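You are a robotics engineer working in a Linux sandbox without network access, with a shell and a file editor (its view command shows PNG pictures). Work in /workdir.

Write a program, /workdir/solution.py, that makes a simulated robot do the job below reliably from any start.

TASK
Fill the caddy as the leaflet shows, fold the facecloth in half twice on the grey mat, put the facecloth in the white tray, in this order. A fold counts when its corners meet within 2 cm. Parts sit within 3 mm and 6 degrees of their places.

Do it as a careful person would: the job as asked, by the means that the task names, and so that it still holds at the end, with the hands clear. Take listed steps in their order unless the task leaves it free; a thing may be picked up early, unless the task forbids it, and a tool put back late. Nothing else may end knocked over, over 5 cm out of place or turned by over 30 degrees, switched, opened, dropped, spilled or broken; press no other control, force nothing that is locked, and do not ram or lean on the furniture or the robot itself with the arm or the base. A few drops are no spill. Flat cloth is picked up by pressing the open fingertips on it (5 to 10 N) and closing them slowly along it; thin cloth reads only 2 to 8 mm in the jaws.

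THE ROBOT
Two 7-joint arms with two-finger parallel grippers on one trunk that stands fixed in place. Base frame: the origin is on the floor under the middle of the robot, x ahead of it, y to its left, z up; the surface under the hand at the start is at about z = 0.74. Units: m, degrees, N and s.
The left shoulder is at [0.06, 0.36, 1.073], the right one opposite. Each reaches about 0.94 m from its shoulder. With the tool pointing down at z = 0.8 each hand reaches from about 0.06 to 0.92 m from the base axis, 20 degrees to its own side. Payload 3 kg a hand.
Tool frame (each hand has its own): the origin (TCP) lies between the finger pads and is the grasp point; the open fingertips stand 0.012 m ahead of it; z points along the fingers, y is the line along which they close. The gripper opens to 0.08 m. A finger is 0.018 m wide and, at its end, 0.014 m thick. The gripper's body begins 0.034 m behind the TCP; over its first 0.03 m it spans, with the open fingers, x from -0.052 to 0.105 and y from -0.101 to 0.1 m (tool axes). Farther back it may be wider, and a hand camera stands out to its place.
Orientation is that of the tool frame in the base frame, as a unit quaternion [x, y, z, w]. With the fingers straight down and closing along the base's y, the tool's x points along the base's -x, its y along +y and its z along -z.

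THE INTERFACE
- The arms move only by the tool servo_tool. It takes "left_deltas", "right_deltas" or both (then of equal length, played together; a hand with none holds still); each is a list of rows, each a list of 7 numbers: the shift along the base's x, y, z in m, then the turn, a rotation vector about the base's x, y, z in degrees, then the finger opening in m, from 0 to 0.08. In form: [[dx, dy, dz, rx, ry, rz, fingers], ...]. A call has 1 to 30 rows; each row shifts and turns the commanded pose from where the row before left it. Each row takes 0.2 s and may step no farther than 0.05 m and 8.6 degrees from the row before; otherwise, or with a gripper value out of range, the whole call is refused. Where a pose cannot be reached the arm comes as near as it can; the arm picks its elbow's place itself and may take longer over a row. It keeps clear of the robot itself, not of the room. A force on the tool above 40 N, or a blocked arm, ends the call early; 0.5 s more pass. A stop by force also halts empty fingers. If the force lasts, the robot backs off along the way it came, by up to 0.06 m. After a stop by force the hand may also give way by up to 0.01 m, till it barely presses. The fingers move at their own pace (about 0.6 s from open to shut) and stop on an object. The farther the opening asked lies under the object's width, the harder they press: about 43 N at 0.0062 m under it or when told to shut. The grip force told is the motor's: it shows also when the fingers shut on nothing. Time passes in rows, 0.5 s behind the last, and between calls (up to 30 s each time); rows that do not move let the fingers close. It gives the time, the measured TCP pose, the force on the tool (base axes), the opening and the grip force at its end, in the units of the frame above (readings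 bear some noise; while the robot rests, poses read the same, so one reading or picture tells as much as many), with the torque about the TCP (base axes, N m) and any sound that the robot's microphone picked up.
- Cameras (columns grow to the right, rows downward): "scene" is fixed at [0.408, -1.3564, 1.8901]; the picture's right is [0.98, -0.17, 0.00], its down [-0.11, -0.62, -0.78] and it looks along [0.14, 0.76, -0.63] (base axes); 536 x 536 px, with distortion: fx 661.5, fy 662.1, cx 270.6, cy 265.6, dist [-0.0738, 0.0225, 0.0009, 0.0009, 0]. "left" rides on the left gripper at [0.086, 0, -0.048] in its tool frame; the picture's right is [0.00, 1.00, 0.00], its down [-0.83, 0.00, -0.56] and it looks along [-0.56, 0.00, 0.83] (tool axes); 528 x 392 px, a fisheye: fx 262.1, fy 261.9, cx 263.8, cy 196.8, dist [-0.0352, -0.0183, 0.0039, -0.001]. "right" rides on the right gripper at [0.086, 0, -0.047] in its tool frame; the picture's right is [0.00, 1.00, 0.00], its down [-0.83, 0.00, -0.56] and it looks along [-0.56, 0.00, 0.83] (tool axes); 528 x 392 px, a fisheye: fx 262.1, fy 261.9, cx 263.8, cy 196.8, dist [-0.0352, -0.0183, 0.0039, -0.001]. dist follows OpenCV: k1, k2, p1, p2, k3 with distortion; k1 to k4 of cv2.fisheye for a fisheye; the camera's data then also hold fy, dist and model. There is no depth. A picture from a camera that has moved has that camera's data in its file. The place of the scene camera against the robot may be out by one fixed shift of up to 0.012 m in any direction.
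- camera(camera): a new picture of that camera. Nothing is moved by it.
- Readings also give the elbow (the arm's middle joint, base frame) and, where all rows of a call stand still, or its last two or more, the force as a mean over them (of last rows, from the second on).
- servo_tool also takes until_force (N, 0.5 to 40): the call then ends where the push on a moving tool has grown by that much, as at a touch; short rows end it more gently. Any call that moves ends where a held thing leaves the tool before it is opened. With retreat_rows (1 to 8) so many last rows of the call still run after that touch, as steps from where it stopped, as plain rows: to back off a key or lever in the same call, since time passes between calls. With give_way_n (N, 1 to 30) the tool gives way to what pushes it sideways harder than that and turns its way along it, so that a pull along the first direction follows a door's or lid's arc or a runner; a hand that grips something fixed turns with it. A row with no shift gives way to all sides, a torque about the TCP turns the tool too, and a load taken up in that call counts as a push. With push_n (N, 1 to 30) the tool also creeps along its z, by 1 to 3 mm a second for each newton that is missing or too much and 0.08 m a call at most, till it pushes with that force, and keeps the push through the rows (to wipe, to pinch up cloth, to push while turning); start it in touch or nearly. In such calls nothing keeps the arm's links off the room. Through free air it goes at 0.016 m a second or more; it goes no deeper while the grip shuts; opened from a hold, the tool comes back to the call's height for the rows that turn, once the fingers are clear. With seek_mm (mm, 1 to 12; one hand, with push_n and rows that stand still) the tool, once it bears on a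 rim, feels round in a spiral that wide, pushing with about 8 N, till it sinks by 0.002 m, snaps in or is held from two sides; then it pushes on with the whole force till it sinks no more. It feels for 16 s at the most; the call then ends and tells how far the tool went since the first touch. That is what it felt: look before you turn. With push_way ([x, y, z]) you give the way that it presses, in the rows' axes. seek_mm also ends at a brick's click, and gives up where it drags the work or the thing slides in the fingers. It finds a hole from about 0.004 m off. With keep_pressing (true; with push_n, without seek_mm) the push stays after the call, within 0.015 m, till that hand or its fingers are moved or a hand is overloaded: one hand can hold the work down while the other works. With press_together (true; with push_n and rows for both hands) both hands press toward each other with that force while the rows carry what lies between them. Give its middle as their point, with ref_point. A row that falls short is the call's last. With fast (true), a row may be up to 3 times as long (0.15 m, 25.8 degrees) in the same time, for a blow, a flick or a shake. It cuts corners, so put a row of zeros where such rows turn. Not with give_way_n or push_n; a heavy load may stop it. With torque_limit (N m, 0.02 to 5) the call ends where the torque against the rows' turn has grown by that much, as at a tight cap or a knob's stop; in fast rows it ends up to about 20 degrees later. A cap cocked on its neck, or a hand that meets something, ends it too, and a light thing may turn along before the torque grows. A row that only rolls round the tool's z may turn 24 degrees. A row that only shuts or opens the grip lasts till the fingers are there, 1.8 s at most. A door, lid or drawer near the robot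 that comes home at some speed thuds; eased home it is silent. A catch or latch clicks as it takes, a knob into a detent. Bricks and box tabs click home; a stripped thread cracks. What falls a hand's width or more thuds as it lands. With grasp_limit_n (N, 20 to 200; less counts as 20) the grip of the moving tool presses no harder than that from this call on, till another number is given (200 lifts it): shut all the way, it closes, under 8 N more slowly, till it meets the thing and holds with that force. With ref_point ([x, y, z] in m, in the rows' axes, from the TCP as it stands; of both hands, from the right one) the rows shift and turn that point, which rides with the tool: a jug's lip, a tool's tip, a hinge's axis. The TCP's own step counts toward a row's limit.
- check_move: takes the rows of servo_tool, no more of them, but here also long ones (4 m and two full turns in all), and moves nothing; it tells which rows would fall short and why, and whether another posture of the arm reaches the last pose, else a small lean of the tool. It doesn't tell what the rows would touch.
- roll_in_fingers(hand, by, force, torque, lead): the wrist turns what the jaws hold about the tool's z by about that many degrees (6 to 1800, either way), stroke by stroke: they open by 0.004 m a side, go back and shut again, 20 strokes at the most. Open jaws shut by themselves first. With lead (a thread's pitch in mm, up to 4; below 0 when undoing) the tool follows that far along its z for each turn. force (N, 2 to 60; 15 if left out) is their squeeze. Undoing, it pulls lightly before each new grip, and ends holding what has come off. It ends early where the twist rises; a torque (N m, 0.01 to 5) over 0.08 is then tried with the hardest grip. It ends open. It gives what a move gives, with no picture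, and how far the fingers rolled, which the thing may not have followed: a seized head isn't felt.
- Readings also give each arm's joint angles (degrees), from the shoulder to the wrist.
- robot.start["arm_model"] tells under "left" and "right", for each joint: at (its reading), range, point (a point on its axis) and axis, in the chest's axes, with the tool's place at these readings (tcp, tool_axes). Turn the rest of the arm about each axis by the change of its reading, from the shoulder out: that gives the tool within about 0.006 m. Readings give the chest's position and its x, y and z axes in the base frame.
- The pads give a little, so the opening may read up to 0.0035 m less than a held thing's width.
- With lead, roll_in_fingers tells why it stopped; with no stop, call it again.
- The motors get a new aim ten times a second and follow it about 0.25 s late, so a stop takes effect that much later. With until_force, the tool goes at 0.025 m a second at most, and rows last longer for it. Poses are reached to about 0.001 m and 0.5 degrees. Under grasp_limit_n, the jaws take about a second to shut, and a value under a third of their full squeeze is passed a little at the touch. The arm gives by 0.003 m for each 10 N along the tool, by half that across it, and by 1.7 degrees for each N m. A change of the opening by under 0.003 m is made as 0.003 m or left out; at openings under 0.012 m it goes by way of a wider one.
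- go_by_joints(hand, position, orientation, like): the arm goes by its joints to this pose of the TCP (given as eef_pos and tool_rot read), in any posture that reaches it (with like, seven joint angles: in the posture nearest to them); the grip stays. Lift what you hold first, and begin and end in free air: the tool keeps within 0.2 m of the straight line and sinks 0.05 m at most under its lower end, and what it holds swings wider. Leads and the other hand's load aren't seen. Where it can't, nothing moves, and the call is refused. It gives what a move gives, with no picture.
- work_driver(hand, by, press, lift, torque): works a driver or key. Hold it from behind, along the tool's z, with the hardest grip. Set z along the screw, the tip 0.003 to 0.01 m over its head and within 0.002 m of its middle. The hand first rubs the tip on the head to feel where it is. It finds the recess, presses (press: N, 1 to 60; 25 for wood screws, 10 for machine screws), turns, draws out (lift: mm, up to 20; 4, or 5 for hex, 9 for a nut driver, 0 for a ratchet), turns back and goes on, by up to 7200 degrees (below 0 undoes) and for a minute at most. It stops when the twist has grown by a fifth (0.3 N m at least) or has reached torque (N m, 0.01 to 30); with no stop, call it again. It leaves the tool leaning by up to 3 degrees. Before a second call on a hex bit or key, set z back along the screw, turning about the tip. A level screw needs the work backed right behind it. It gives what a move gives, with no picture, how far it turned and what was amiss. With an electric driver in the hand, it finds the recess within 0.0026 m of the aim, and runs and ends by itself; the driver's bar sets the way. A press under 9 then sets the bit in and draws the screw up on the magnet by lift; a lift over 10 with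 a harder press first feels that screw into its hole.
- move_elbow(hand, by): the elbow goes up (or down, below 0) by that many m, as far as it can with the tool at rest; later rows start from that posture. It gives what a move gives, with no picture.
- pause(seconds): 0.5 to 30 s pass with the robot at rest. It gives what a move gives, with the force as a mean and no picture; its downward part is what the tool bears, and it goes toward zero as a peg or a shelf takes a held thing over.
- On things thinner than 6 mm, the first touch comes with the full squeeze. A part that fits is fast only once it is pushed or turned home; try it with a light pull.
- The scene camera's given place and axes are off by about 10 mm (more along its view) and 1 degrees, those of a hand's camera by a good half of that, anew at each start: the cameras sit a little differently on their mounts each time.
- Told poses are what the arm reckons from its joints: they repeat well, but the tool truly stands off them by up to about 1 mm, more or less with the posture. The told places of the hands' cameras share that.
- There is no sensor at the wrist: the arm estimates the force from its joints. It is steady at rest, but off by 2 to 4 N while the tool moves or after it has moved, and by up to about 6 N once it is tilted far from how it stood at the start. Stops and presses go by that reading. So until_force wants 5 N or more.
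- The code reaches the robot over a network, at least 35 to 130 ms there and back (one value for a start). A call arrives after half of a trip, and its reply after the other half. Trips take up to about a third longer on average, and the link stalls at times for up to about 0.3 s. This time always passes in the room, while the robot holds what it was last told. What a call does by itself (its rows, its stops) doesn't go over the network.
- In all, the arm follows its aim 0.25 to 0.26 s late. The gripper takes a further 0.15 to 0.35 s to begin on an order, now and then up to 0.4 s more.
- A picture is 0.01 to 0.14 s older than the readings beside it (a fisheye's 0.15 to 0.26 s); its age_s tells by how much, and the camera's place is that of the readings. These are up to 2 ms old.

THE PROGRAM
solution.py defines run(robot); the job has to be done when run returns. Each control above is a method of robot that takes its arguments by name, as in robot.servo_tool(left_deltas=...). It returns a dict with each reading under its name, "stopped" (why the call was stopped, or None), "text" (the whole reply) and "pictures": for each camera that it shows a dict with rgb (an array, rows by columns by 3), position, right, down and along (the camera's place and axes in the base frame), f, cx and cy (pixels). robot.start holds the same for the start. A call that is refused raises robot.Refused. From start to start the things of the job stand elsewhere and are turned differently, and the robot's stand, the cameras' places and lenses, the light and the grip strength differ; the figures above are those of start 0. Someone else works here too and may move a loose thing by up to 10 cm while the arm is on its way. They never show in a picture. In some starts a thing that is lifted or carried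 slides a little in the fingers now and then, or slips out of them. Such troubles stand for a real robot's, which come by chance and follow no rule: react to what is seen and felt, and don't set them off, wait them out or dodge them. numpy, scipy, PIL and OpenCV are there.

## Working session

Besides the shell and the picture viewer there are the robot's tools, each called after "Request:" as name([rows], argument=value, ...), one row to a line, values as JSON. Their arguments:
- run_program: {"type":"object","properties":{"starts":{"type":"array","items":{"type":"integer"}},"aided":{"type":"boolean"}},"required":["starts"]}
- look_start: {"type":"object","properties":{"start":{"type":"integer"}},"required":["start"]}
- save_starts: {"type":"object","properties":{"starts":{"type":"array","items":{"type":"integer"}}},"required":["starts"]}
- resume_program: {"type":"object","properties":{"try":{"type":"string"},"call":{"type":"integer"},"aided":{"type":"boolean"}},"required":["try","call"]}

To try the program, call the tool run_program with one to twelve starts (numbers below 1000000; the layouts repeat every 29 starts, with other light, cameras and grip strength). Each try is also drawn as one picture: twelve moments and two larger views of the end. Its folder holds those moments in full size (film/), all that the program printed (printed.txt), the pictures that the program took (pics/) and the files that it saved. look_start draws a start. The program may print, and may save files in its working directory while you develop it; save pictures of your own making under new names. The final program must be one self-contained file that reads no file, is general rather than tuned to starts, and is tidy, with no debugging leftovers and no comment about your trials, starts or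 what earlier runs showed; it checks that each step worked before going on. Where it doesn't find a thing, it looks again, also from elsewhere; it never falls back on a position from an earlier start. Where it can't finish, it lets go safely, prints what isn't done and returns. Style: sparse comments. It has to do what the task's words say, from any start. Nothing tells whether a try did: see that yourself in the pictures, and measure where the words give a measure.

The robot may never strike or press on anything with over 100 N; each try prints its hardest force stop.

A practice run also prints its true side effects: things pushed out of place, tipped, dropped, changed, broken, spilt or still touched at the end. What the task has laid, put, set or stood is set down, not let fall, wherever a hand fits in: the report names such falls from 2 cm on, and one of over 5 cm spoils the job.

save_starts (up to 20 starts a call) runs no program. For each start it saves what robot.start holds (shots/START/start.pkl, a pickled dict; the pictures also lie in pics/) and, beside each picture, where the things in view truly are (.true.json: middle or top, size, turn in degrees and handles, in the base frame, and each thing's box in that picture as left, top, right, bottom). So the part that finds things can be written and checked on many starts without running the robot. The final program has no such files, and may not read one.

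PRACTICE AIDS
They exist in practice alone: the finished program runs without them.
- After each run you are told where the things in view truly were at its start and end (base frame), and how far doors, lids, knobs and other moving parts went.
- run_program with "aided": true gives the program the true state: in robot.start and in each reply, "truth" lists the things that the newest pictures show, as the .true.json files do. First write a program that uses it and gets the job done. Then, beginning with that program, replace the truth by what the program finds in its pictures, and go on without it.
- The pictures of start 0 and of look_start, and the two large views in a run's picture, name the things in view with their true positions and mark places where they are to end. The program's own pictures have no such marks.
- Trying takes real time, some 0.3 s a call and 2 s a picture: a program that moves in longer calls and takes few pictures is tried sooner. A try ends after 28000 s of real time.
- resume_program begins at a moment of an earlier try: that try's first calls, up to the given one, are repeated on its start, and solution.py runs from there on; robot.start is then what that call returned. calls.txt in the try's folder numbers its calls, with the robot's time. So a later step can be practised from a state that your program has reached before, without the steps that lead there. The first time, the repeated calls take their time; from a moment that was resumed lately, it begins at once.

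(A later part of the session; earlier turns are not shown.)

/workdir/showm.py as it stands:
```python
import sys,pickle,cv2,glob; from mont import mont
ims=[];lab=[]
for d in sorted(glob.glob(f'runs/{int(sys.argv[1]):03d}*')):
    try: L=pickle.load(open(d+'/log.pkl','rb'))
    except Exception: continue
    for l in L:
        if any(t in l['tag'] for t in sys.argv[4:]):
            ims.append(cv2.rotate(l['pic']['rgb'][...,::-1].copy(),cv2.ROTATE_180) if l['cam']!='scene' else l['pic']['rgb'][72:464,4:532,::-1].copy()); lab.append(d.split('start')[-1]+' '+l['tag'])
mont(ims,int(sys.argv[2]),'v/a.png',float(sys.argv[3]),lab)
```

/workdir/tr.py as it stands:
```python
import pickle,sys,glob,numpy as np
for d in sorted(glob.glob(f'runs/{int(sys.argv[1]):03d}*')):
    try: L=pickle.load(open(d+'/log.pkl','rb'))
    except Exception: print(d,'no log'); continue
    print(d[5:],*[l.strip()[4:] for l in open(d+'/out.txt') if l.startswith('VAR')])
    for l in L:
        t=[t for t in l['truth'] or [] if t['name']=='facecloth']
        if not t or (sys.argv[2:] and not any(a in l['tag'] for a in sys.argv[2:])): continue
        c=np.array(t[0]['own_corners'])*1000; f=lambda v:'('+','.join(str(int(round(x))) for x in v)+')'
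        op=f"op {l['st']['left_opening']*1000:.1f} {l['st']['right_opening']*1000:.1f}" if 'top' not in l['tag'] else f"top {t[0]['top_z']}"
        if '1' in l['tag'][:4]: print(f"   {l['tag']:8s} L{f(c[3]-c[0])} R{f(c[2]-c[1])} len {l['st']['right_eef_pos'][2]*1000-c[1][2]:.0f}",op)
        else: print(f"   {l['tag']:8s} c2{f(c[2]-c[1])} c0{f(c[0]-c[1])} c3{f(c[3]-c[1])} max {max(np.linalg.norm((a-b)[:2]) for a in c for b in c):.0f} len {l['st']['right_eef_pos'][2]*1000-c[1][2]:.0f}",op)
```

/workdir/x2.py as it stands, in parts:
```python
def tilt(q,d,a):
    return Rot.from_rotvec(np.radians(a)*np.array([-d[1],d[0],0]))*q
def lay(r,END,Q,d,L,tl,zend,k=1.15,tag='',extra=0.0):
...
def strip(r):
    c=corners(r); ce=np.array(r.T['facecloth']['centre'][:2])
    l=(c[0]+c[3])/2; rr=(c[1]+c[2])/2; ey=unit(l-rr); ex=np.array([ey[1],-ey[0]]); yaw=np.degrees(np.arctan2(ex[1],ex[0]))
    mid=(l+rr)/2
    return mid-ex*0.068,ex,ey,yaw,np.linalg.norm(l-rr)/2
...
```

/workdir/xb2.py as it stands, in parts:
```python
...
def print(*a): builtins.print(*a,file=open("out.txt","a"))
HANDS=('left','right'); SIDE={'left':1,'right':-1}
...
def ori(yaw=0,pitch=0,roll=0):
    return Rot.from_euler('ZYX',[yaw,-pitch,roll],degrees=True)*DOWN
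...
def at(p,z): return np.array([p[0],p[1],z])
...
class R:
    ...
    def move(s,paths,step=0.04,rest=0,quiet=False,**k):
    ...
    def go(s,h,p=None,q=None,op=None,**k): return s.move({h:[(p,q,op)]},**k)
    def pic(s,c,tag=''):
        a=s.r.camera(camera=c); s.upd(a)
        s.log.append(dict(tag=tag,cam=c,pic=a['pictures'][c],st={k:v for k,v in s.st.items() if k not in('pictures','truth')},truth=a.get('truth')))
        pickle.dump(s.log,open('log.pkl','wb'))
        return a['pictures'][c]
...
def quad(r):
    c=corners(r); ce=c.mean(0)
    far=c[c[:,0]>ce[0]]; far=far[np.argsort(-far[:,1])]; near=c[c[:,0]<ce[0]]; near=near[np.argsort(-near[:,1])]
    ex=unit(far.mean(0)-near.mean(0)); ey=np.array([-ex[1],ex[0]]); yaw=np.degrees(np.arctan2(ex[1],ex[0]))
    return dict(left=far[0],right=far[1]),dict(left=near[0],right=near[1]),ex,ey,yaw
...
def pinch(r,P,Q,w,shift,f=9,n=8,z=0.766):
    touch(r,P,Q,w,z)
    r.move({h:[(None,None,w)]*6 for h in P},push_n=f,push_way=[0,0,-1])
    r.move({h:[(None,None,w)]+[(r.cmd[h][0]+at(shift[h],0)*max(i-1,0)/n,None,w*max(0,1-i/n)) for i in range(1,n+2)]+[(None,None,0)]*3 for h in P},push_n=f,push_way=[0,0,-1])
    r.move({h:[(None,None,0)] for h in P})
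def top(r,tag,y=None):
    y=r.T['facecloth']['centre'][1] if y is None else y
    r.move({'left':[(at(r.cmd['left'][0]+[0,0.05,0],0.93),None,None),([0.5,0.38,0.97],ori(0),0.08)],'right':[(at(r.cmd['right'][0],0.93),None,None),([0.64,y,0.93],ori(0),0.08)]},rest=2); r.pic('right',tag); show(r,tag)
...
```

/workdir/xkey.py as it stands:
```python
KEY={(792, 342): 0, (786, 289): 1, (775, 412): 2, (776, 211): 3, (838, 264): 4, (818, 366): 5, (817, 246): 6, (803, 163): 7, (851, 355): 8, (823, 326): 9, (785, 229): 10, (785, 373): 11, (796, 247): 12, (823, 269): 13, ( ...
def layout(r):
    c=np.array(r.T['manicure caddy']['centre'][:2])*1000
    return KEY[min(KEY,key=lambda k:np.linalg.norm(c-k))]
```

View /workdir/v/a.png

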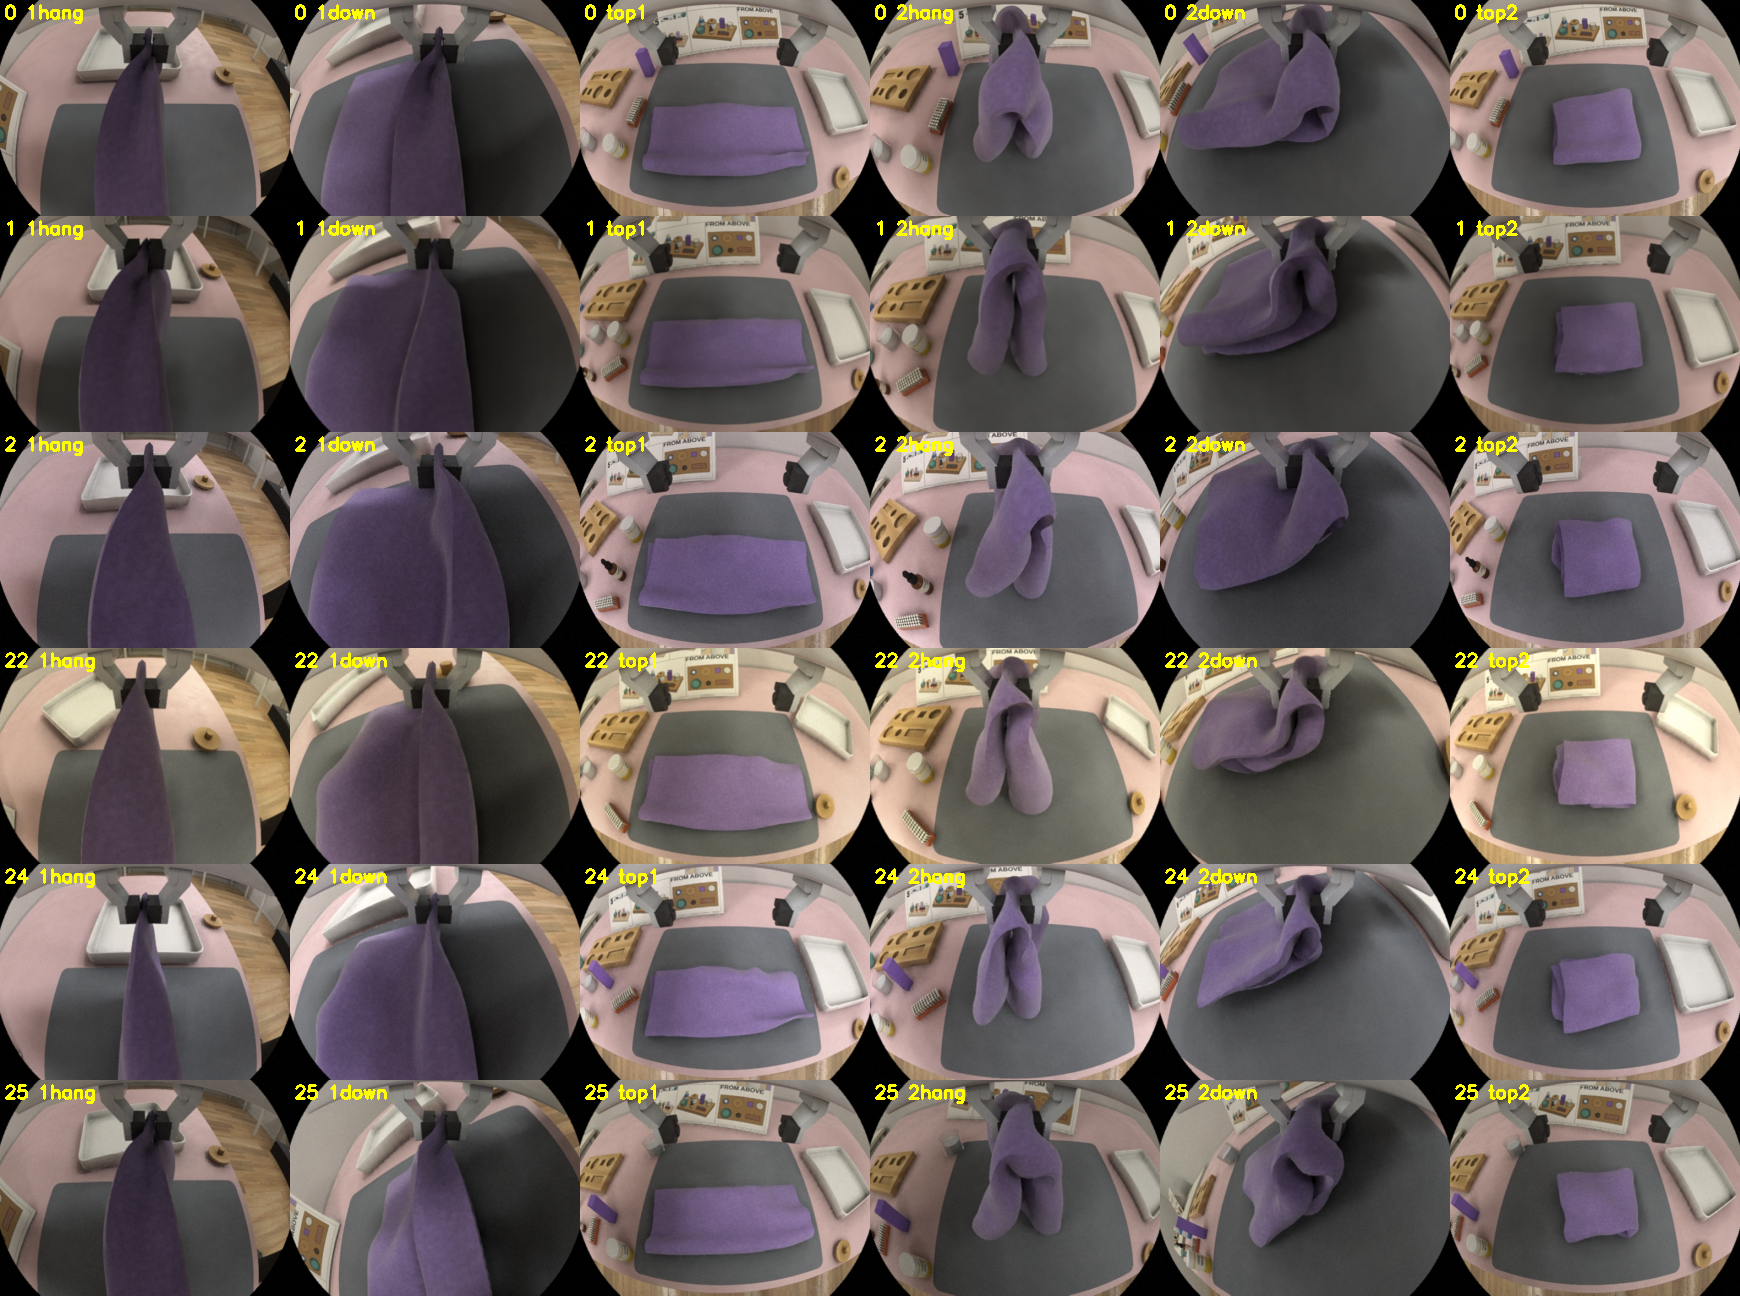

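```bash
cd /workdir; cat > x7.py <<'EOF'
def land(r,END,Q,d,Lh,tl,zend,drag=0.09,k=1.05,tag='',hang=False):
    hs=list(END); z1=0.742+Lh-0.02; run=(z1-zend)*k
    pts=[(run+drag,z1+0.04,0),(run,z1,0)]+[(run*(1-t),z1+(zend-z1)*t,tl*t) for t in (.25,.5,.75,1)]
    W=lambda h,p:(at(END[h]-d*p[0],p[1]),tilt(Q[h],d,p[2]),0)
    if r.move({h:[(at(r.cmd[h][0],max(r.cmd[h][0][2],z1+0.04)),Q[h],0),W(h,pts[0])] for h in hs},step=0.025,rest=4): return
    if hang: r.pic(hs[-1],tag[0]+'hang')
    if r.move({h:[W(h,p) for p in pts[1:]] for h in hs},step=0.014,rest=1): return
    r.pic(hs[-1],tag)
def edge(r,END,Q,Lh,tl,zend,tag=''):
    hs=list(END); d=np.array([1.,0]); x0=r.T['grey mat']['top'][0]-0.225; z1=0.742+Lh+0.02
    if r.move({h:[(at(r.cmd[h][0],max(r.cmd[h][0][2],z1)),None,0),([x0,END[h][1],z1],Q[h],0)] for h in hs},step=0.025,rest=4): return
    if r.move({h:[([x0,END[h][1],0.785],None,0),([x0+0.06,END[h][1],0.785],None,0),(at(END[h],zend),tilt(Q[h],d,tl),0)] for h in hs},step=0.016,rest=1): return
    r.pic(hs[-1],tag)
def release(r,hs,d,op=0.04):
    r.move({h:[(None,None,op)] for h in hs},rest=2)
    r.move({h:[(r.cmd[h][0]+at(d*0.02,0.06),None,None)] for h in hs},step=0.015)
def grab1(r,w,bl,br,ins=0.018):
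    far,near,ex,ey,yaw=quad(r)
    P={h:(far[h]+near[h])/2-SIDE[h]*ey*ins+ex*b for h,b in zip(HANDS,(bl,br))}
    r.move({h:[(at(P[h],0.9),ori(yaw+90*SIDE[h]),w)] for h in P})
    pinch(r,P,{h:ori(yaw+90*SIDE[h]) for h in P},w,{h:[0,0] for h in P},n=10)
    r.move({h:[(at(P[h]-SIDE[h]*ey*0.003,0.90),None,0)] for h in P},step=0.012)
    return np.linalg.norm(P['left']-P['right'])/2-0.003
def grab2(r,w,dx,dy,f=9):
    ce,ex,ey,yaw,half=strip(r); h='right'; P={h:ce+ex*dx+ey*dy}
    pinch(r,P,{h:ori(yaw)},w,{h:[0,0]},f=f,z=0.771,n=10)
    r.move({h:[(at(P[h],0.96),None,0)]},step=0.012)
EOF
cat > x5.py <<'EOF'
def run(robot):
    r=R(robot); m=np.array(r.T['grey mat']['top'][:2]); X=np.array([1.,0]); Y=np.array([0,1.])
    V={0:((.055,.003,.006),(.06,-.045,.012)),1:((.08,.005,.008),(.07,-.045,.012)),24:((.055,.002,.005),(.06,0,.010)),25:((.08,.006,.009),(.07,-.045,.004))}[layout(r)]
    print('VAR',V)
    half=grab1(r,*V[0]); Q={h:ori(90*SIDE[h]) for h in HANDS}; Lh=0.152-V[0][0]/2
    E=lambda x:{h:m+[x,SIDE[h]*half] for h in HANDS}
    edge(r,E(0.0),Q,Lh,15,0.772,'1edge15')
    edge(r,E(0.0),Q,Lh,-15,0.772,'1edge-15')
    land(r,E(-0.10),Q,-X,Lh,15,0.772,tag='1dr15',hang=True)
    land(r,E(-0.10),Q,-X,Lh,40,0.79,tag='1dr40')
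    release(r,HANDS,-X); top(r,'top1')
    grab2(r,*V[1]); h='right'; Lh=0.19 if V[1][1]<-0.02 else 0.16
    edge(r,{h:m+[0.04,0]},{h:ori(90)},Lh,15,0.779,'2edge15')
    land(r,{h:m+[-0.05,-0.11]},{h:ori(0)},-Y,Lh,15,0.779,tag='2dr15',hang=True)
    land(r,{h:m+[-0.05,-0.11]},{h:ori(0)},-Y,Lh,40,0.795,tag='2dr40')
    release(r,[h],-Y); top(r,'top2')
EOF
cat xb2.py xkey.py x2.py x7.py x5.py > solution.py; python3 -c "import solution"
```

```text
(no output)
```

Request:
run_program(starts=[0,1,24,25], aided=true)

```text
start 0: the program ran to its end; ended at 116 s after 44 calls; force stops 0; side effects: none; picture: runs/027_start0/film.png
truly, at the start (base frame, m): manicure caddy middle [0.792, 0.342, 0.752], turned 83.0 degrees; hand mist bottle middle [0.736, 0.498, 0.783], turned 88.0 degrees; cotton pad jar middle [0.603, 0.276, 0.765], turned -163.0 degrees; buffer block middle [0.83, 0.144, 0.782], turned -1.0 degrees; hand balm tub middle [0.605, 0.152, 0.766], turned -49.0 degrees; finger bowl middle [0.561, 0.355, 0.757], turned -81.0 degrees; cuticle oil dropper middle [0.676, 0.507, 0.775], turned 61.0 degrees; scrubbing brush middle [0.7, 0.133, 0.752], turned 173.0 degrees; wooden jar lid middle [0.529, -0.31, 0.753], turned 125.0 degrees; facecloth middle [0.693, -0.086, 0.743], its own corners [[0.53, 0.054, 0.743], [0.563, -0.246, 0.743], [0.845, -0.221, 0.743], [0.813, 0.078, 0.744]], 100% lying open; grey mat top [0.695, -0.06, 0.74], turned -90.0 degrees; tray top [0.736, -0.393, 0.744], turned -90.0 degrees; white tray middle [0.736, -0.393, 0.755], turned -90.0 degrees
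truly, at the end (base frame, m): manicure caddy middle [0.792, 0.342, 0.752], turned 83.0 degrees; hand mist bottle middle [0.736, 0.498, 0.783], turned 88.0 degrees; cotton pad jar middle [0.603, 0.276, 0.765], turned -163.0 degrees; buffer block middle [0.83, 0.144, 0.782], turned -1.0 degrees; hand balm tub middle [0.605, 0.152, 0.766], turned -49.0 degrees; finger bowl middle [0.561, 0.355, 0.757], turned -81.0 degrees; cuticle oil dropper middle [0.676, 0.507, 0.775], turned 61.0 degrees; scrubbing brush middle [0.7, 0.133, 0.752], turned 173.0 degrees; wooden jar lid middle [0.529, -0.31, 0.753], turned 125.0 degrees; facecloth middle [0.669, -0.114, 0.753], its own corners [[0.694, -0.024, 0.752], [0.69, -0.006, 0.743], [0.743, -0.043, 0.743], [0.711, -0.036, 0.758]], 32% lying open; grey mat top [0.695, -0.06, 0.74], turned -90.0 degrees; tray top [0.736, -0.393, 0.744], turned -90.0 degrees; white tray middle [0.736, -0.393, 0.755], turned -90.0 degrees; manicure leaflet middle [1.023, -0.044, 0.873], turned -76.0 degrees

start 1: the program ran to its end; ended at 117 s after 44 calls; force stops 0; side effects: none; picture: runs/027_start1/film.png
truly, at the start (base frame, m): manicure caddy middle [0.786, 0.289, 0.752], turned -92.0 degrees; hand mist bottle middle [0.78, 0.509, 0.783], turned 40.0 degrees; cotton pad jar middle [0.666, 0.262, 0.765], turned -81.0 degrees; buffer block middle [0.603, 0.486, 0.782], turned 55.0 degrees; hand balm tub middle [0.664, 0.162, 0.766], turned -11.0 degrees; finger bowl middle [0.611, 0.36, 0.757], turned -122.0 degrees; cuticle oil dropper middle [0.556, 0.249, 0.775], turned -162.0 degrees; scrubbing brush middle [0.592, 0.165, 0.752], turned 128.0 degrees; wooden jar lid middle [0.55, -0.371, 0.753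], turned 26.0 degrees; facecloth middle [0.721, -0.085, 0.743], its own corners [[0.601, 0.093, 0.743], [0.553, -0.205, 0.743], [0.832, -0.256, 0.743], [0.88, 0.041, 0.744]], 100% lying open; grey mat top [0.695, -0.06, 0.74], turned -90.0 degrees; tray top [0.704, -0.372, 0.744], turned -90.0 degrees; white tray middle [0.704, -0.372, 0.755], turned -90.0 degrees
truly, at the end (base frame, m): manicure caddy middle [0.786, 0.289, 0.752], turned -92.0 degrees; hand mist bottle middle [0.78, 0.509, 0.783], turned 40.0 degrees; cotton pad jar middle [0.666, 0.262, 0.765], turned -81.0 degrees; buffer block middle [0.603, 0.486, 0.782], turned 55.0 degrees; hand balm tub middle [0.664, 0.162, 0.766], turned -11.0 degrees; finger bowl middle [0.611, 0.36, 0.757], turned -122.0 degrees; cuticle oil dropper middle [0.556, 0.249, 0.775], turned -162.0 degrees; scrubbing brush middle [0.592, 0.165, 0.752], turned 128.0 degrees; wooden jar lid middle [0.55, -0.371, 0.753], turned 26.0 degrees; facecloth middle [0.669, -0.1, 0.753], its own corners [[0.65, -0.002, 0.753], [0.678, 0.023, 0.743], [0.685, -0.01, 0.743], [0.716, -0.037, 0.758]], 31% lying open; grey mat top [0.695, -0.06, 0.74], turned -90.0 degrees; tray top [0.706, -0.378, 0.744], turned -89.0 degrees; white tray middle [0.706, -0.378, 0.755], turned -89.0 degrees; manicure leaflet middle [1.003, 0.054, 0.873], turned -84.0 degrees

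start 24: the program ran to its end; ended at 109 s after 44 calls; force stops 0; side effects: none; picture: runs/027_start24/film.png
truly, at the start (base frame, m): manicure caddy middle [0.789, 0.262, 0.752], turned -85.0 degrees; hand mist bottle middle [0.596, 0.359, 0.783], turned -112.0 degrees; cotton pad jar middle [0.663, 0.27, 0.765], turned -13.0 degrees; buffer block middle [0.675, 0.187, 0.782], turned -11.0 degrees; hand balm tub middle [0.564, 0.215, 0.766], turned -46.0 degrees; finger bowl middle [0.746, 0.45, 0.757], turned -36.0 degrees; cuticle oil dropper middle [0.542, 0.35, 0.775], turned -130.0 degrees; scrubbing brush middle [0.635, 0.107, 0.752], turned 130.0 degrees; wooden jar lid middle [0.54, -0.427, 0.753], turned -79.0 degrees; facecloth middle [0.716, -0.131, 0.743], its own corners [[0.558, 0.013, 0.743], [0.581, -0.287, 0.743], [0.864, -0.271, 0.743], [0.841, 0.029, 0.744]], 100% lying open; grey mat top [0.695, -0.11, 0.74], turned -90.0 degrees; tray top [0.709, -0.396, 0.744], turned -90.0 degrees; white tray middle [0.709, -0.396, 0.755], turned -90.0 degrees
truly, at the end (base frame, m): manicure caddy middle [0.789, 0.262, 0.752], turned -85.0 degrees; hand mist bottle middle [0.596, 0.359, 0.783], turned -112.0 degrees; cotton pad jar middle [0.663, 0.27, 0.765], turned -13.0 degrees; buffer block middle [0.675, 0.187, 0.782], turned -11.0 degrees; hand balm tub middle [0.564, 0.215, 0.766], turned -46.0 degrees; finger bowl middle [0.746, 0.45, 0.757], turned -36.0 degrees; cuticle oil dropper middle [0.542, 0.35, 0.775], turned -130.0 degrees; scrubbing brush middle [0.635, 0.107, 0.752], turned 130.0 degrees; wooden jar lid middle [0.54, -0.427, 0.753], turned -79.0 degrees; facecloth middle [0.646, -0.169, 0.755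], its own corners [[0.696, -0.09, 0.751], [0.699, -0.073, 0.743], [0.726, -0.121, 0.744], [0.697, -0.098, 0.76]], 29% lying open; grey mat top [0.695, -0.11, 0.74], turned -90.0 degrees; tray top [0.709, -0.396, 0.744], turned -90.0 degrees; white tray middle [0.709, -0.396, 0.755], turned -90.0 degrees

start 25: the program ran to its end; ended at 120 s after 44 calls; force stops 0; side effects: none; picture: runs/027_start25/film.png
truly, at the start (base frame, m): manicure caddy middle [0.776, 0.332, 0.752], turned -97.0 degrees; hand mist bottle middle [0.64, 0.391, 0.783], turned 154.0 degrees; cotton pad jar middle [0.832, 0.083, 0.765], turned 73.0 degrees; buffer block middle [0.632, 0.154, 0.782], turned 178.0 degrees; hand balm tub middle [0.56, 0.09, 0.766], turned -67.0 degrees; finger bowl middle [0.567, 0.406, 0.757], turned 118.0 degrees; cuticle oil dropper middle [0.582, 0.29, 0.775], turned 141.0 degrees; scrubbing brush middle [0.586, 0.219, 0.752], turned -179.0 degrees; wooden jar lid middle [0.539, -0.348, 0.753], turned -177.0 degrees; facecloth middle [0.675, -0.118, 0.743], its own corners [[0.522, 0.032, 0.743], [0.535, -0.269, 0.743], [0.819, -0.262, 0.743], [0.805, 0.038, 0.744]], 100% lying open; grey mat top [0.695, -0.11, 0.74], turned -90.0 degrees; tray top [0.731, -0.43, 0.744], turned -77.0 degrees; white tray middle [0.731, -0.43, 0.755], turned -77.0 degrees
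truly, at the end (base frame, m): manicure caddy middle [0.776, 0.332, 0.752], turned -97.0 degrees; hand mist bottle middle [0.64, 0.391, 0.783], turned 154.0 degrees; cotton pad jar middle [0.832, 0.083, 0.765], turned 73.0 degrees; buffer block middle [0.632, 0.154, 0.782], turned 178.0 degrees; hand balm tub middle [0.56, 0.09, 0.766], turned -67.0 degrees; finger bowl middle [0.567, 0.406, 0.757], turned 118.0 degrees; cuticle oil dropper middle [0.582, 0.29, 0.775], turned 141.0 degrees; scrubbing brush middle [0.586, 0.219, 0.752], turned -179.0 degrees; wooden jar lid middle [0.539, -0.348, 0.753], turned -177.0 degrees; facecloth middle [0.659, -0.167, 0.752], its own corners [[0.644, -0.051, 0.743], [0.703, -0.063, 0.746], [0.725, -0.117, 0.743], [0.699, -0.089, 0.75]], 33% lying open; grey mat top [0.695, -0.11, 0.74], turned -90.0 degrees; tray top [0.731, -0.43, 0.744], turned -77.0 degrees; white tray middle [0.731, -0.43, 0.755], turned -77.0 degrees; manicure leaflet middle [1.044, -0.058, 0.873], turned -108.0 degrees
```

```bash
cd /workdir; python3 tr.py 27
```

```text
027_start0 ((0.055, 0.003, 0.006), (0.06, -0.045, 0.012))
   1edge15  L(12,-8,-5) R(12,-4,-3) len 26 op 4.0 4.3
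   1edge-15 L(9,-9,-6) R(12,-6,-2) len 27 op 4.0 4.0
   1hang    L(16,-6,4) R(10,-6,-2) len 136 op 4.0 4.0
   1dr15    L(6,-8,6) R(11,-4,5) len 28 op 4.0 4.0
   1dr40    L(5,-7,6) R(12,-4,4) len 46 op 4.0 4.0
   top1     L(5,-7,6) R(12,-5,4) len 186 top 0.762
   2edge15  c2(12,30,-1) c0(16,6,11) c3(23,18,16) max 32 len 35 op 79.9 7.2
   2hang    c2(34,-18,10) c0(5,8,23) c3(16,23,41) max 45 len 192 op 79.9 6.8
   2dr15    L(16,-9,5) R(42,-20,0) len 36 op 79.9 6.8
   2dr40    c2(53,-38,0) c0(3,-18,9) c3(21,-29,15) max 65 len 52 op 79.9 6.8
   top2     c2(53,-37,0) c0(4,-18,9) c3(21,-30,15) max 65 len 187 top 0.777
027_start1 ((0.08, 0.005, 0.008), (0.07, -0.045, 0.012))
   1edge15  L(10,-15,-5) R(38,-13,0) len 30 op 7.1 6.0
   1edge-15 L(8,-17,-4) R(37,-15,0) len 29 op 7.1 5.9
   1hang    L(4,-20,2) R(52,-23,11) len 131 op 7.0 5.7
   1dr15    L(8,-21,6) R(10,-20,14) len 29 op 7.1 5.7
   1dr40    L(8,-22,6) R(20,-22,22) len 47 op 7.1 5.7
   top1     L(7,-22,6) R(20,-23,22) len 187 top 0.768
   2edge15  c2(18,16,-4) c0(13,-15,7) c3(49,25,13) max 55 len 30 op 79.9 9.1
   2hang    c2(4,-18,18) c0(-30,14,23) c3(28,11,67) max 58 len 209 op 79.9 8.7
   2dr15    L(62,-40,6) R(11,-30,0) len 37 op 79.9 8.7
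   2dr40    c2(7,-33,0) c0(-29,-24,10) c3(38,-58,15) max 75 len 51 op 79.9 8.4
   top2     c2(7,-33,0) c0(-28,-25,10) c3(38,-60,15) max 75 len 187 top 0.782
027_start24 ((0.055, 0.002, 0.005), (0.06, 0, 0.01))
   1edge15  L(9,-6,-6) R(7,-4,-3) len 26 op 5.5 5.7
   1edge-15 L(8,-7,-6) R(7,-4,-3) len 26 op 5.5 5.5
   1hang    L(10,-7,2) R(10,-5,-1) len 137 op 5.5 5.2
   1dr15    L(8,-7,5) R(9,-5,5) len 28 op 5.5 5.2
   1dr40    L(8,-8,5) R(11,-5,5) len 48 op 5.5 5.2
   top1     L(8,-8,5) R(10,-5,5) len 186 top 0.768
   2edge15  c2(23,23,0) c0(8,-10,11) c3(15,-4,18) max 36 len 36 op 80.1 7.5
   2hang    c2(7,-37,20) c0(-9,16,25) c3(-10,22,36) max 61 len 167 op 80.1 7.5
   2dr15    L(2,-8,7) R(29,-34,0) len 36 op 80.1 7.5
   2dr40    c2(27,-49,1) c0(-3,-16,8) c3(-2,-23,17) max 56 len 53 op 80.1 7.3
   top2     c2(27,-48,1) c0(-3,-17,8) c3(-2,-25,17) max 55 len 188 top 0.781
027_start25 ((0.08, 0.006, 0.009), (0.07, -0.045, 0.004))
   1edge15  L(14,-15,-5) R(38,-14,0) len 30 op 8.4 5.2
   1edge-15 L(10,-16,-5) R(37,-15,0) len 30 op 8.2 5.0
   1hang    L(14,-17,-1) R(24,-17,25) len 132 op 8.2 5.0
   1dr15    L(8,-17,6) R(-25,-16,6) len 30 op 8.4 5.0
   1dr40    L(7,-16,6) R(-27,-16,6) len 51 op 8.4 5.0
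   top1     L(7,-17,6) R(-27,-17,7) len 186 top 0.763
   2edge15  c2(22,11,-3) c0(-12,-44,-3) c3(15,-7,11) max 65 len 32 op 80.0 9.4
   2hang    c2(20,-19,24) c0(-54,13,-3) c3(-7,29,37) max 81 len 189 op 80.0 9.0
   2dr15    L(51,-30,8) R(25,-43,-2) len 35 op 80.0 9.0
   2dr40    c2(21,-54,-3) c0(-62,12,-3) c3(-7,-22,3) max 106 len 49 op 80.0 8.2
   top2     c2(22,-54,-3) c0(-59,12,-3) c3(-4,-26,4) max 104 len 185 top 0.778
```

```bash
cd /workdir; cat >> x7.py <<'EOF'
def f1(r,sy=-0.02,bias=(0.003,0.006),w=0.055):
    m=np.array(r.T['grey mat']['top'][:2]); half=grab1(r,w,*bias)
    lay(r,{h:m+[-0.09,SIDE[h]*half+sy] for h in HANDS},{h:ori(90*SIDE[h]) for h in HANDS},np.array([-1.,0]),0.142-w/2,15,0.772)
def flipv(r,w,dx,beta,ins=0.014,short=0.008,zend=0.783,H=0.10,alpha=0):
    ce,ex,ey,yaw,half=strip(r); h='right'; G=ce+ex*dx+ey*(half-ins); q=ori(yaw-90)
    pinch(r,{h:G},{h:tilt(q,ey,alpha)},w,{h:[0,0]},f=9,z=0.770); r.pic(h,'2pinched')
    E=ce+ex*dx-ey*(half-ins-short)
    def way(t): return at(G+(E-G)*(1-np.cos(np.radians(t)))/2,0.762+(zend-0.762)*t/180+H*np.sin(np.radians(t))),tilt(q,-ey,-alpha+(alpha+beta)*np.clip((t-10)/130,0,1)),0
    r.move({h:[way(t) for t in (5,15,30,45,60,75,90)]},step=0.02,rest=1); r.pic(h,'2hang')
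    r.move({h:[way(t) for t in (105,120,135,150,162,172,180)]},step=0.02,rest=2); r.pic(h,'2down'); r.pic('scene','2down')
    r.go(h,op=0.07,rest=3); r.pic(h,'2open'); r.go(h,r.cmd[h][0]+at(-ey*0.04,0.04),step=0.015); top(r,'top2')
EOF
cat > x5.py <<'EOF'
def run(robot):
    r=R(robot)
    V={0:(.05,0,70),1:(.05,.025,70),22:(.04,.035,45),24:(.05,0,30)}[layout(r)]
    print('VAR',V)
    f1(r); top(r,'top1'); flipv(r,*V)
EOF
sed -i "s/if '1' in l\['tag'\]\[:4\]/if l['tag'][0]=='1' or l['tag'][:4]=='top1'/" tr.py
cat xb2.py xkey.py x2.py x7.py x5.py > solution.py; python3 -c "import solution"
```

```text
(no output)
```

Request:
run_program(starts=[0,1,22,24], aided=true)

```text
start 0: the program ran to its end; ended at 70 s after 29 calls; force stops 0; side effects: none; picture: runs/028_start0/film.png
truly, at the start (base frame, m): manicure caddy middle [0.792, 0.342, 0.752], turned 83.0 degrees; hand mist bottle middle [0.736, 0.498, 0.783], turned 88.0 degrees; cotton pad jar middle [0.603, 0.276, 0.765], turned -163.0 degrees; buffer block middle [0.83, 0.144, 0.782], turned -1.0 degrees; hand balm tub middle [0.605, 0.152, 0.766], turned -49.0 degrees; finger bowl middle [0.561, 0.355, 0.757], turned -81.0 degrees; cuticle oil dropper middle [0.676, 0.507, 0.775], turned 61.0 degrees; scrubbing brush middle [0.7, 0.133, 0.752], turned 173.0 degrees; wooden jar lid middle [0.529, -0.31, 0.753], turned 125.0 degrees; facecloth middle [0.693, -0.086, 0.743], its own corners [[0.53, 0.054, 0.743], [0.563, -0.246, 0.743], [0.845, -0.221, 0.743], [0.813, 0.078, 0.744]], 100% lying open; grey mat top [0.695, -0.06, 0.74], turned -90.0 degrees; tray top [0.736, -0.393, 0.744], turned -90.0 degrees; white tray middle [0.736, -0.393, 0.755], turned -90.0 degrees
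truly, at the end (base frame, m): manicure caddy middle [0.792, 0.342, 0.752], turned 83.0 degrees; hand mist bottle middle [0.736, 0.498, 0.783], turned 88.0 degrees; cotton pad jar middle [0.603, 0.276, 0.765], turned -163.0 degrees; buffer block middle [0.83, 0.144, 0.782], turned -1.0 degrees; hand balm tub middle [0.605, 0.152, 0.766], turned -49.0 degrees; finger bowl middle [0.561, 0.355, 0.757], turned -81.0 degrees; cuticle oil dropper middle [0.676, 0.507, 0.775], turned 61.0 degrees; scrubbing brush middle [0.7, 0.133, 0.752], turned 173.0 degrees; wooden jar lid middle [0.529, -0.31, 0.753], turned 125.0 degrees; facecloth middle [0.667, -0.141, 0.753], its own corners [[0.778, -0.071, 0.743], [0.719, -0.225, 0.744], [0.733, -0.228, 0.748], [0.704, -0.198, 0.793]], 34% lying open; grey mat top [0.695, -0.06, 0.74], turned -90.0 degrees; tray top [0.737, -0.403, 0.744], turned -89.0 degrees; white tray middle [0.737, -0.403, 0.755], turned -89.0 degrees; manicure leaflet middle [1.023, -0.044, 0.873], turned -76.0 degrees

start 1: the program ran to its end; ended at 61 s after 29 calls; force stops 0; side effects: none; picture: runs/028_start1/film.png
truly, at the start (base frame, m): manicure caddy middle [0.786, 0.289, 0.752], turned -92.0 degrees; hand mist bottle middle [0.78, 0.509, 0.783], turned 40.0 degrees; cotton pad jar middle [0.666, 0.262, 0.765], turned -81.0 degrees; buffer block middle [0.603, 0.486, 0.782], turned 55.0 degrees; hand balm tub middle [0.664, 0.162, 0.766], turned -11.0 degrees; finger bowl middle [0.611, 0.36, 0.757], turned -122.0 degrees; cuticle oil dropper middle [0.556, 0.249, 0.775], turned -162.0 degrees; scrubbing brush middle [0.592, 0.165, 0.752], turned 128.0 degrees; wooden jar lid middle [0.55, -0.371, 0.753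], turned 26.0 degrees; facecloth middle [0.721, -0.085, 0.743], its own corners [[0.601, 0.093, 0.743], [0.553, -0.205, 0.743], [0.832, -0.256, 0.743], [0.88, 0.041, 0.744]], 100% lying open; grey mat top [0.695, -0.06, 0.74], turned -90.0 degrees; tray top [0.704, -0.372, 0.744], turned -90.0 degrees; white tray middle [0.704, -0.372, 0.755], turned -90.0 degrees
truly, at the end (base frame, m): manicure caddy middle [0.786, 0.289, 0.752], turned -92.0 degrees; hand mist bottle middle [0.78, 0.509, 0.783], turned 40.0 degrees; cotton pad jar middle [0.666, 0.262, 0.765], turned -81.0 degrees; buffer block middle [0.603, 0.486, 0.782], turned 55.0 degrees; hand balm tub middle [0.664, 0.162, 0.766], turned -11.0 degrees; finger bowl middle [0.611, 0.36, 0.757], turned -122.0 degrees; cuticle oil dropper middle [0.556, 0.249, 0.775], turned -162.0 degrees; scrubbing brush middle [0.592, 0.165, 0.752], turned 128.0 degrees; wooden jar lid middle [0.55, -0.371, 0.753], turned 26.0 degrees; facecloth middle [0.673, -0.136, 0.752], its own corners [[0.778, -0.015, 0.743], [0.722, -0.227, 0.744], [0.733, -0.23, 0.749], [0.703, -0.252, 0.768]], 39% lying open; grey mat top [0.695, -0.06, 0.74], turned -90.0 degrees; tray top [0.704, -0.392, 0.744], turned -89.0 degrees; white tray middle [0.704, -0.392, 0.755], turned -89.0 degrees; manicure leaflet middle [1.003, 0.054, 0.873], turned -84.0 degrees

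start 22: the program ran to its end; ended at 67 s after 29 calls; force stops 0; side effects: none; picture: runs/028_start22/film.png
truly, at the start (base frame, m): manicure caddy middle [0.803, 0.282, 0.752], turned -98.0 degrees; hand mist bottle middle [0.568, 0.454, 0.783], turned 142.0 degrees; cotton pad jar middle [0.655, 0.304, 0.765], turned -156.0 degrees; buffer block middle [0.655, 0.514, 0.782], turned -157.0 degrees; hand balm tub middle [0.666, 0.158, 0.766], turned -46.0 degrees; finger bowl middle [0.646, 0.396, 0.757], turned 168.0 degrees; cuticle oil dropper middle [0.577, 0.355, 0.775], turned -82.0 degrees; scrubbing brush middle [0.562, 0.15, 0.752], turned 62.0 degrees; wooden jar lid middle [0.593, -0.258, 0.753], turned 34.0 degrees; facecloth middle [0.671, -0.061, 0.743], its own corners [[0.518, 0.089, 0.743], [0.531, -0.212, 0.743], [0.815, -0.205, 0.743], [0.801, 0.095, 0.744]], 100% lying open; grey mat top [0.695, -0.06, 0.74], turned -90.0 degrees; tray top [0.832, -0.376, 0.744], turned -127.0 degrees
truly, at the end (base frame, m): manicure caddy middle [0.803, 0.282, 0.752], turned -98.0 degrees; hand mist bottle middle [0.568, 0.454, 0.783], turned 142.0 degrees; cotton pad jar middle [0.655, 0.304, 0.765], turned -156.0 degrees; buffer block middle [0.655, 0.514, 0.782], turned -157.0 degrees; hand balm tub middle [0.666, 0.158, 0.766], turned -46.0 degrees; finger bowl middle [0.646, 0.396, 0.757], turned 168.0 degrees; cuticle oil dropper middle [0.577, 0.355, 0.775], turned -82.0 degrees; scrubbing brush middle [0.562, 0.15, 0.752], turned 62.0 degrees; wooden jar lid middle [0.593, -0.258, 0.753], turned 34.0 degrees; facecloth middle [0.657, -0.178, 0.755], its own corners [[0.706, -0.276, 0.757], [0.706, -0.228, 0.743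], [0.719, -0.233, 0.747], [0.692, -0.29, 0.743]], 29% lying open; grey mat top [0.695, -0.06, 0.74], turned -90.0 degrees; tray top [0.832, -0.376, 0.744], turned -127.0 degrees; white tray middle [0.832, -0.376, 0.755], turned -127.0 degrees

start 24: the program ran to its end; ended at 66 s after 29 calls; force stops 0; side effects: none; picture: runs/028_start24/film.png
truly, at the start (base frame, m): manicure caddy middle [0.789, 0.262, 0.752], turned -85.0 degrees; hand mist bottle middle [0.596, 0.359, 0.783], turned -112.0 degrees; cotton pad jar middle [0.663, 0.27, 0.765], turned -13.0 degrees; buffer block middle [0.675, 0.187, 0.782], turned -11.0 degrees; hand balm tub middle [0.564, 0.215, 0.766], turned -46.0 degrees; finger bowl middle [0.746, 0.45, 0.757], turned -36.0 degrees; cuticle oil dropper middle [0.542, 0.35, 0.775], turned -130.0 degrees; scrubbing brush middle [0.635, 0.107, 0.752], turned 130.0 degrees; wooden jar lid middle [0.54, -0.427, 0.753], turned -79.0 degrees; facecloth middle [0.716, -0.131, 0.743], its own corners [[0.558, 0.013, 0.743], [0.581, -0.287, 0.743], [0.864, -0.271, 0.743], [0.841, 0.029, 0.744]], 100% lying open; grey mat top [0.695, -0.11, 0.74], turned -90.0 degrees; tray top [0.709, -0.396, 0.744], turned -90.0 degrees; white tray middle [0.709, -0.396, 0.755], turned -90.0 degrees
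truly, at the end (base frame, m): manicure caddy middle [0.789, 0.262, 0.752], turned -85.0 degrees; hand mist bottle middle [0.596, 0.359, 0.783], turned -112.0 degrees; cotton pad jar middle [0.663, 0.27, 0.765], turned -13.0 degrees; buffer block middle [0.675, 0.187, 0.782], turned -11.0 degrees; hand balm tub middle [0.564, 0.215, 0.766], turned -46.0 degrees; finger bowl middle [0.746, 0.45, 0.757], turned -36.0 degrees; cuticle oil dropper middle [0.542, 0.35, 0.775], turned -130.0 degrees; scrubbing brush middle [0.635, 0.107, 0.752], turned 130.0 degrees; wooden jar lid middle [0.54, -0.427, 0.753], turned -79.0 degrees; facecloth middle [0.665, -0.196, 0.755], its own corners [[0.767, -0.117, 0.743], [0.721, -0.275, 0.744], [0.734, -0.279, 0.748], [0.701, -0.261, 0.777]], 33% lying open; grey mat top [0.695, -0.11, 0.74], turned -90.0 degrees; tray top [0.709, -0.396, 0.744], turned -90.0 degrees; white tray middle [0.709, -0.396, 0.755], turned -90.0 degrees
```

```bash
cd /workdir; python3 tr.py 28; python3 showm.py 28 6 0.55 2
```

```text
028_start0 (0.05, 0, 70)
   top1     L(9,-5,5) R(14,-4,4) len 186 top 0.769
   2pinched c2(13,-3,4) c0(-7,299,0) c3(-15,295,7) max 303 len 16 op 79.9 6.1
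   2hang    c2(14,-4,4) c0(0,295,11) c3(-54,197,82) max 299 len 124 op 79.9 3.6
   2down    c2(14,-3,4) c0(59,154,-1) c3(-18,39,45) max 165 len 44 op 79.9 3.6
   2down    c2(14,-3,4) c0(59,154,-1) c3(-18,39,45) max 165 len 44 op 79.9 3.6
   2open    c2(14,-3,4) c0(59,154,-1) c3(-12,39,39) max 165 len 45 op 79.9 70.6
   top2     c2(14,-3,4) c0(59,154,-1) c3(-15,27,49) max 165 len 187 top 0.794
028_start1 (0.05, 0.025, 70)
   top1     L(6,-4,6) R(12,-3,5) len 185 top 0.76
   2pinched c2(11,-2,5) c0(-7,300,-1) c3(-12,296,3) max 303 len 16 op 79.9 4.1
   2hang    c2(11,-3,5) c0(1,299,-1) c3(-32,189,97) max 302 len 127 op 79.9 4.1
   2down    c2(11,-3,5) c0(56,212,-1) c3(-9,54,43) max 220 len 48 op 79.9 4.1
   2down    c2(11,-3,5) c0(56,212,-1) c3(-9,54,43) max 220 len 48 op 79.9 4.1
   2open    c2(11,-3,5) c0(56,212,-1) c3(5,40,44) max 220 len 48 op 79.9 70.1
   top2     c2(11,-3,5) c0(56,212,-1) c3(-19,-25,24) max 249 len 186 top 0.783
028_start22 (0.04, 0.035, 45)
   top1     L(2,-4,7) R(14,-4,4) len 186 top 0.77
   2pinched c2(13,-4,4) c0(-9,297,-2) c3(-10,293,0) max 302 len 14 op 79.9 7.0
   2hang    c2(13,-4,4) c0(-32,176,98) c3(-18,169,106) max 186 len 123 op 79.9 6.2
   2down    c2(13,-4,4) c0(-31,46,33) c3(-13,39,33) max 67 len 42 op 79.9 6.2
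   2down    c2(13,-4,4) c0(-31,46,33) c3(-13,39,33) max 67 len 42 op 79.9 6.2
   2open    c2(12,-5,5) c0(-3,40,46) c3(-3,28,54) max 47 len 39 op 79.9 70.2
   top2     c2(13,-5,4) c0(0,-48,14) c3(-14,-62,0) max 64 len 187 top 0.786
028_start24 (0.05, 0, 30)
   top1     L(3,-4,6) R(13,-5,4) len 186 top 0.76
   2pinched c2(13,-3,5) c0(-6,299,0) c3(-15,294,7) max 303 len 17 op 79.8 5.2
   2hang    c2(13,-4,4) c0(6,291,14) c3(-41,174,73) max 295 len 128 op 79.8 5.2
   2down    c2(13,-4,4) c0(45,159,-1) c3(-20,22,20) max 166 len 38 op 79.8 5.2
   2down    c2(13,-4,4) c0(45,159,-1) c3(-20,22,20) max 166 len 38 op 79.8 5.2
   2open    c2(13,-4,4) c0(46,158,-1) c3(-20,24,21) max 165 len 38 op 79.8 69.7
   top2     c2(13,-4,4) c0(46,158,-1) c3(-20,14,33) max 165 len 185 top 0.793
```

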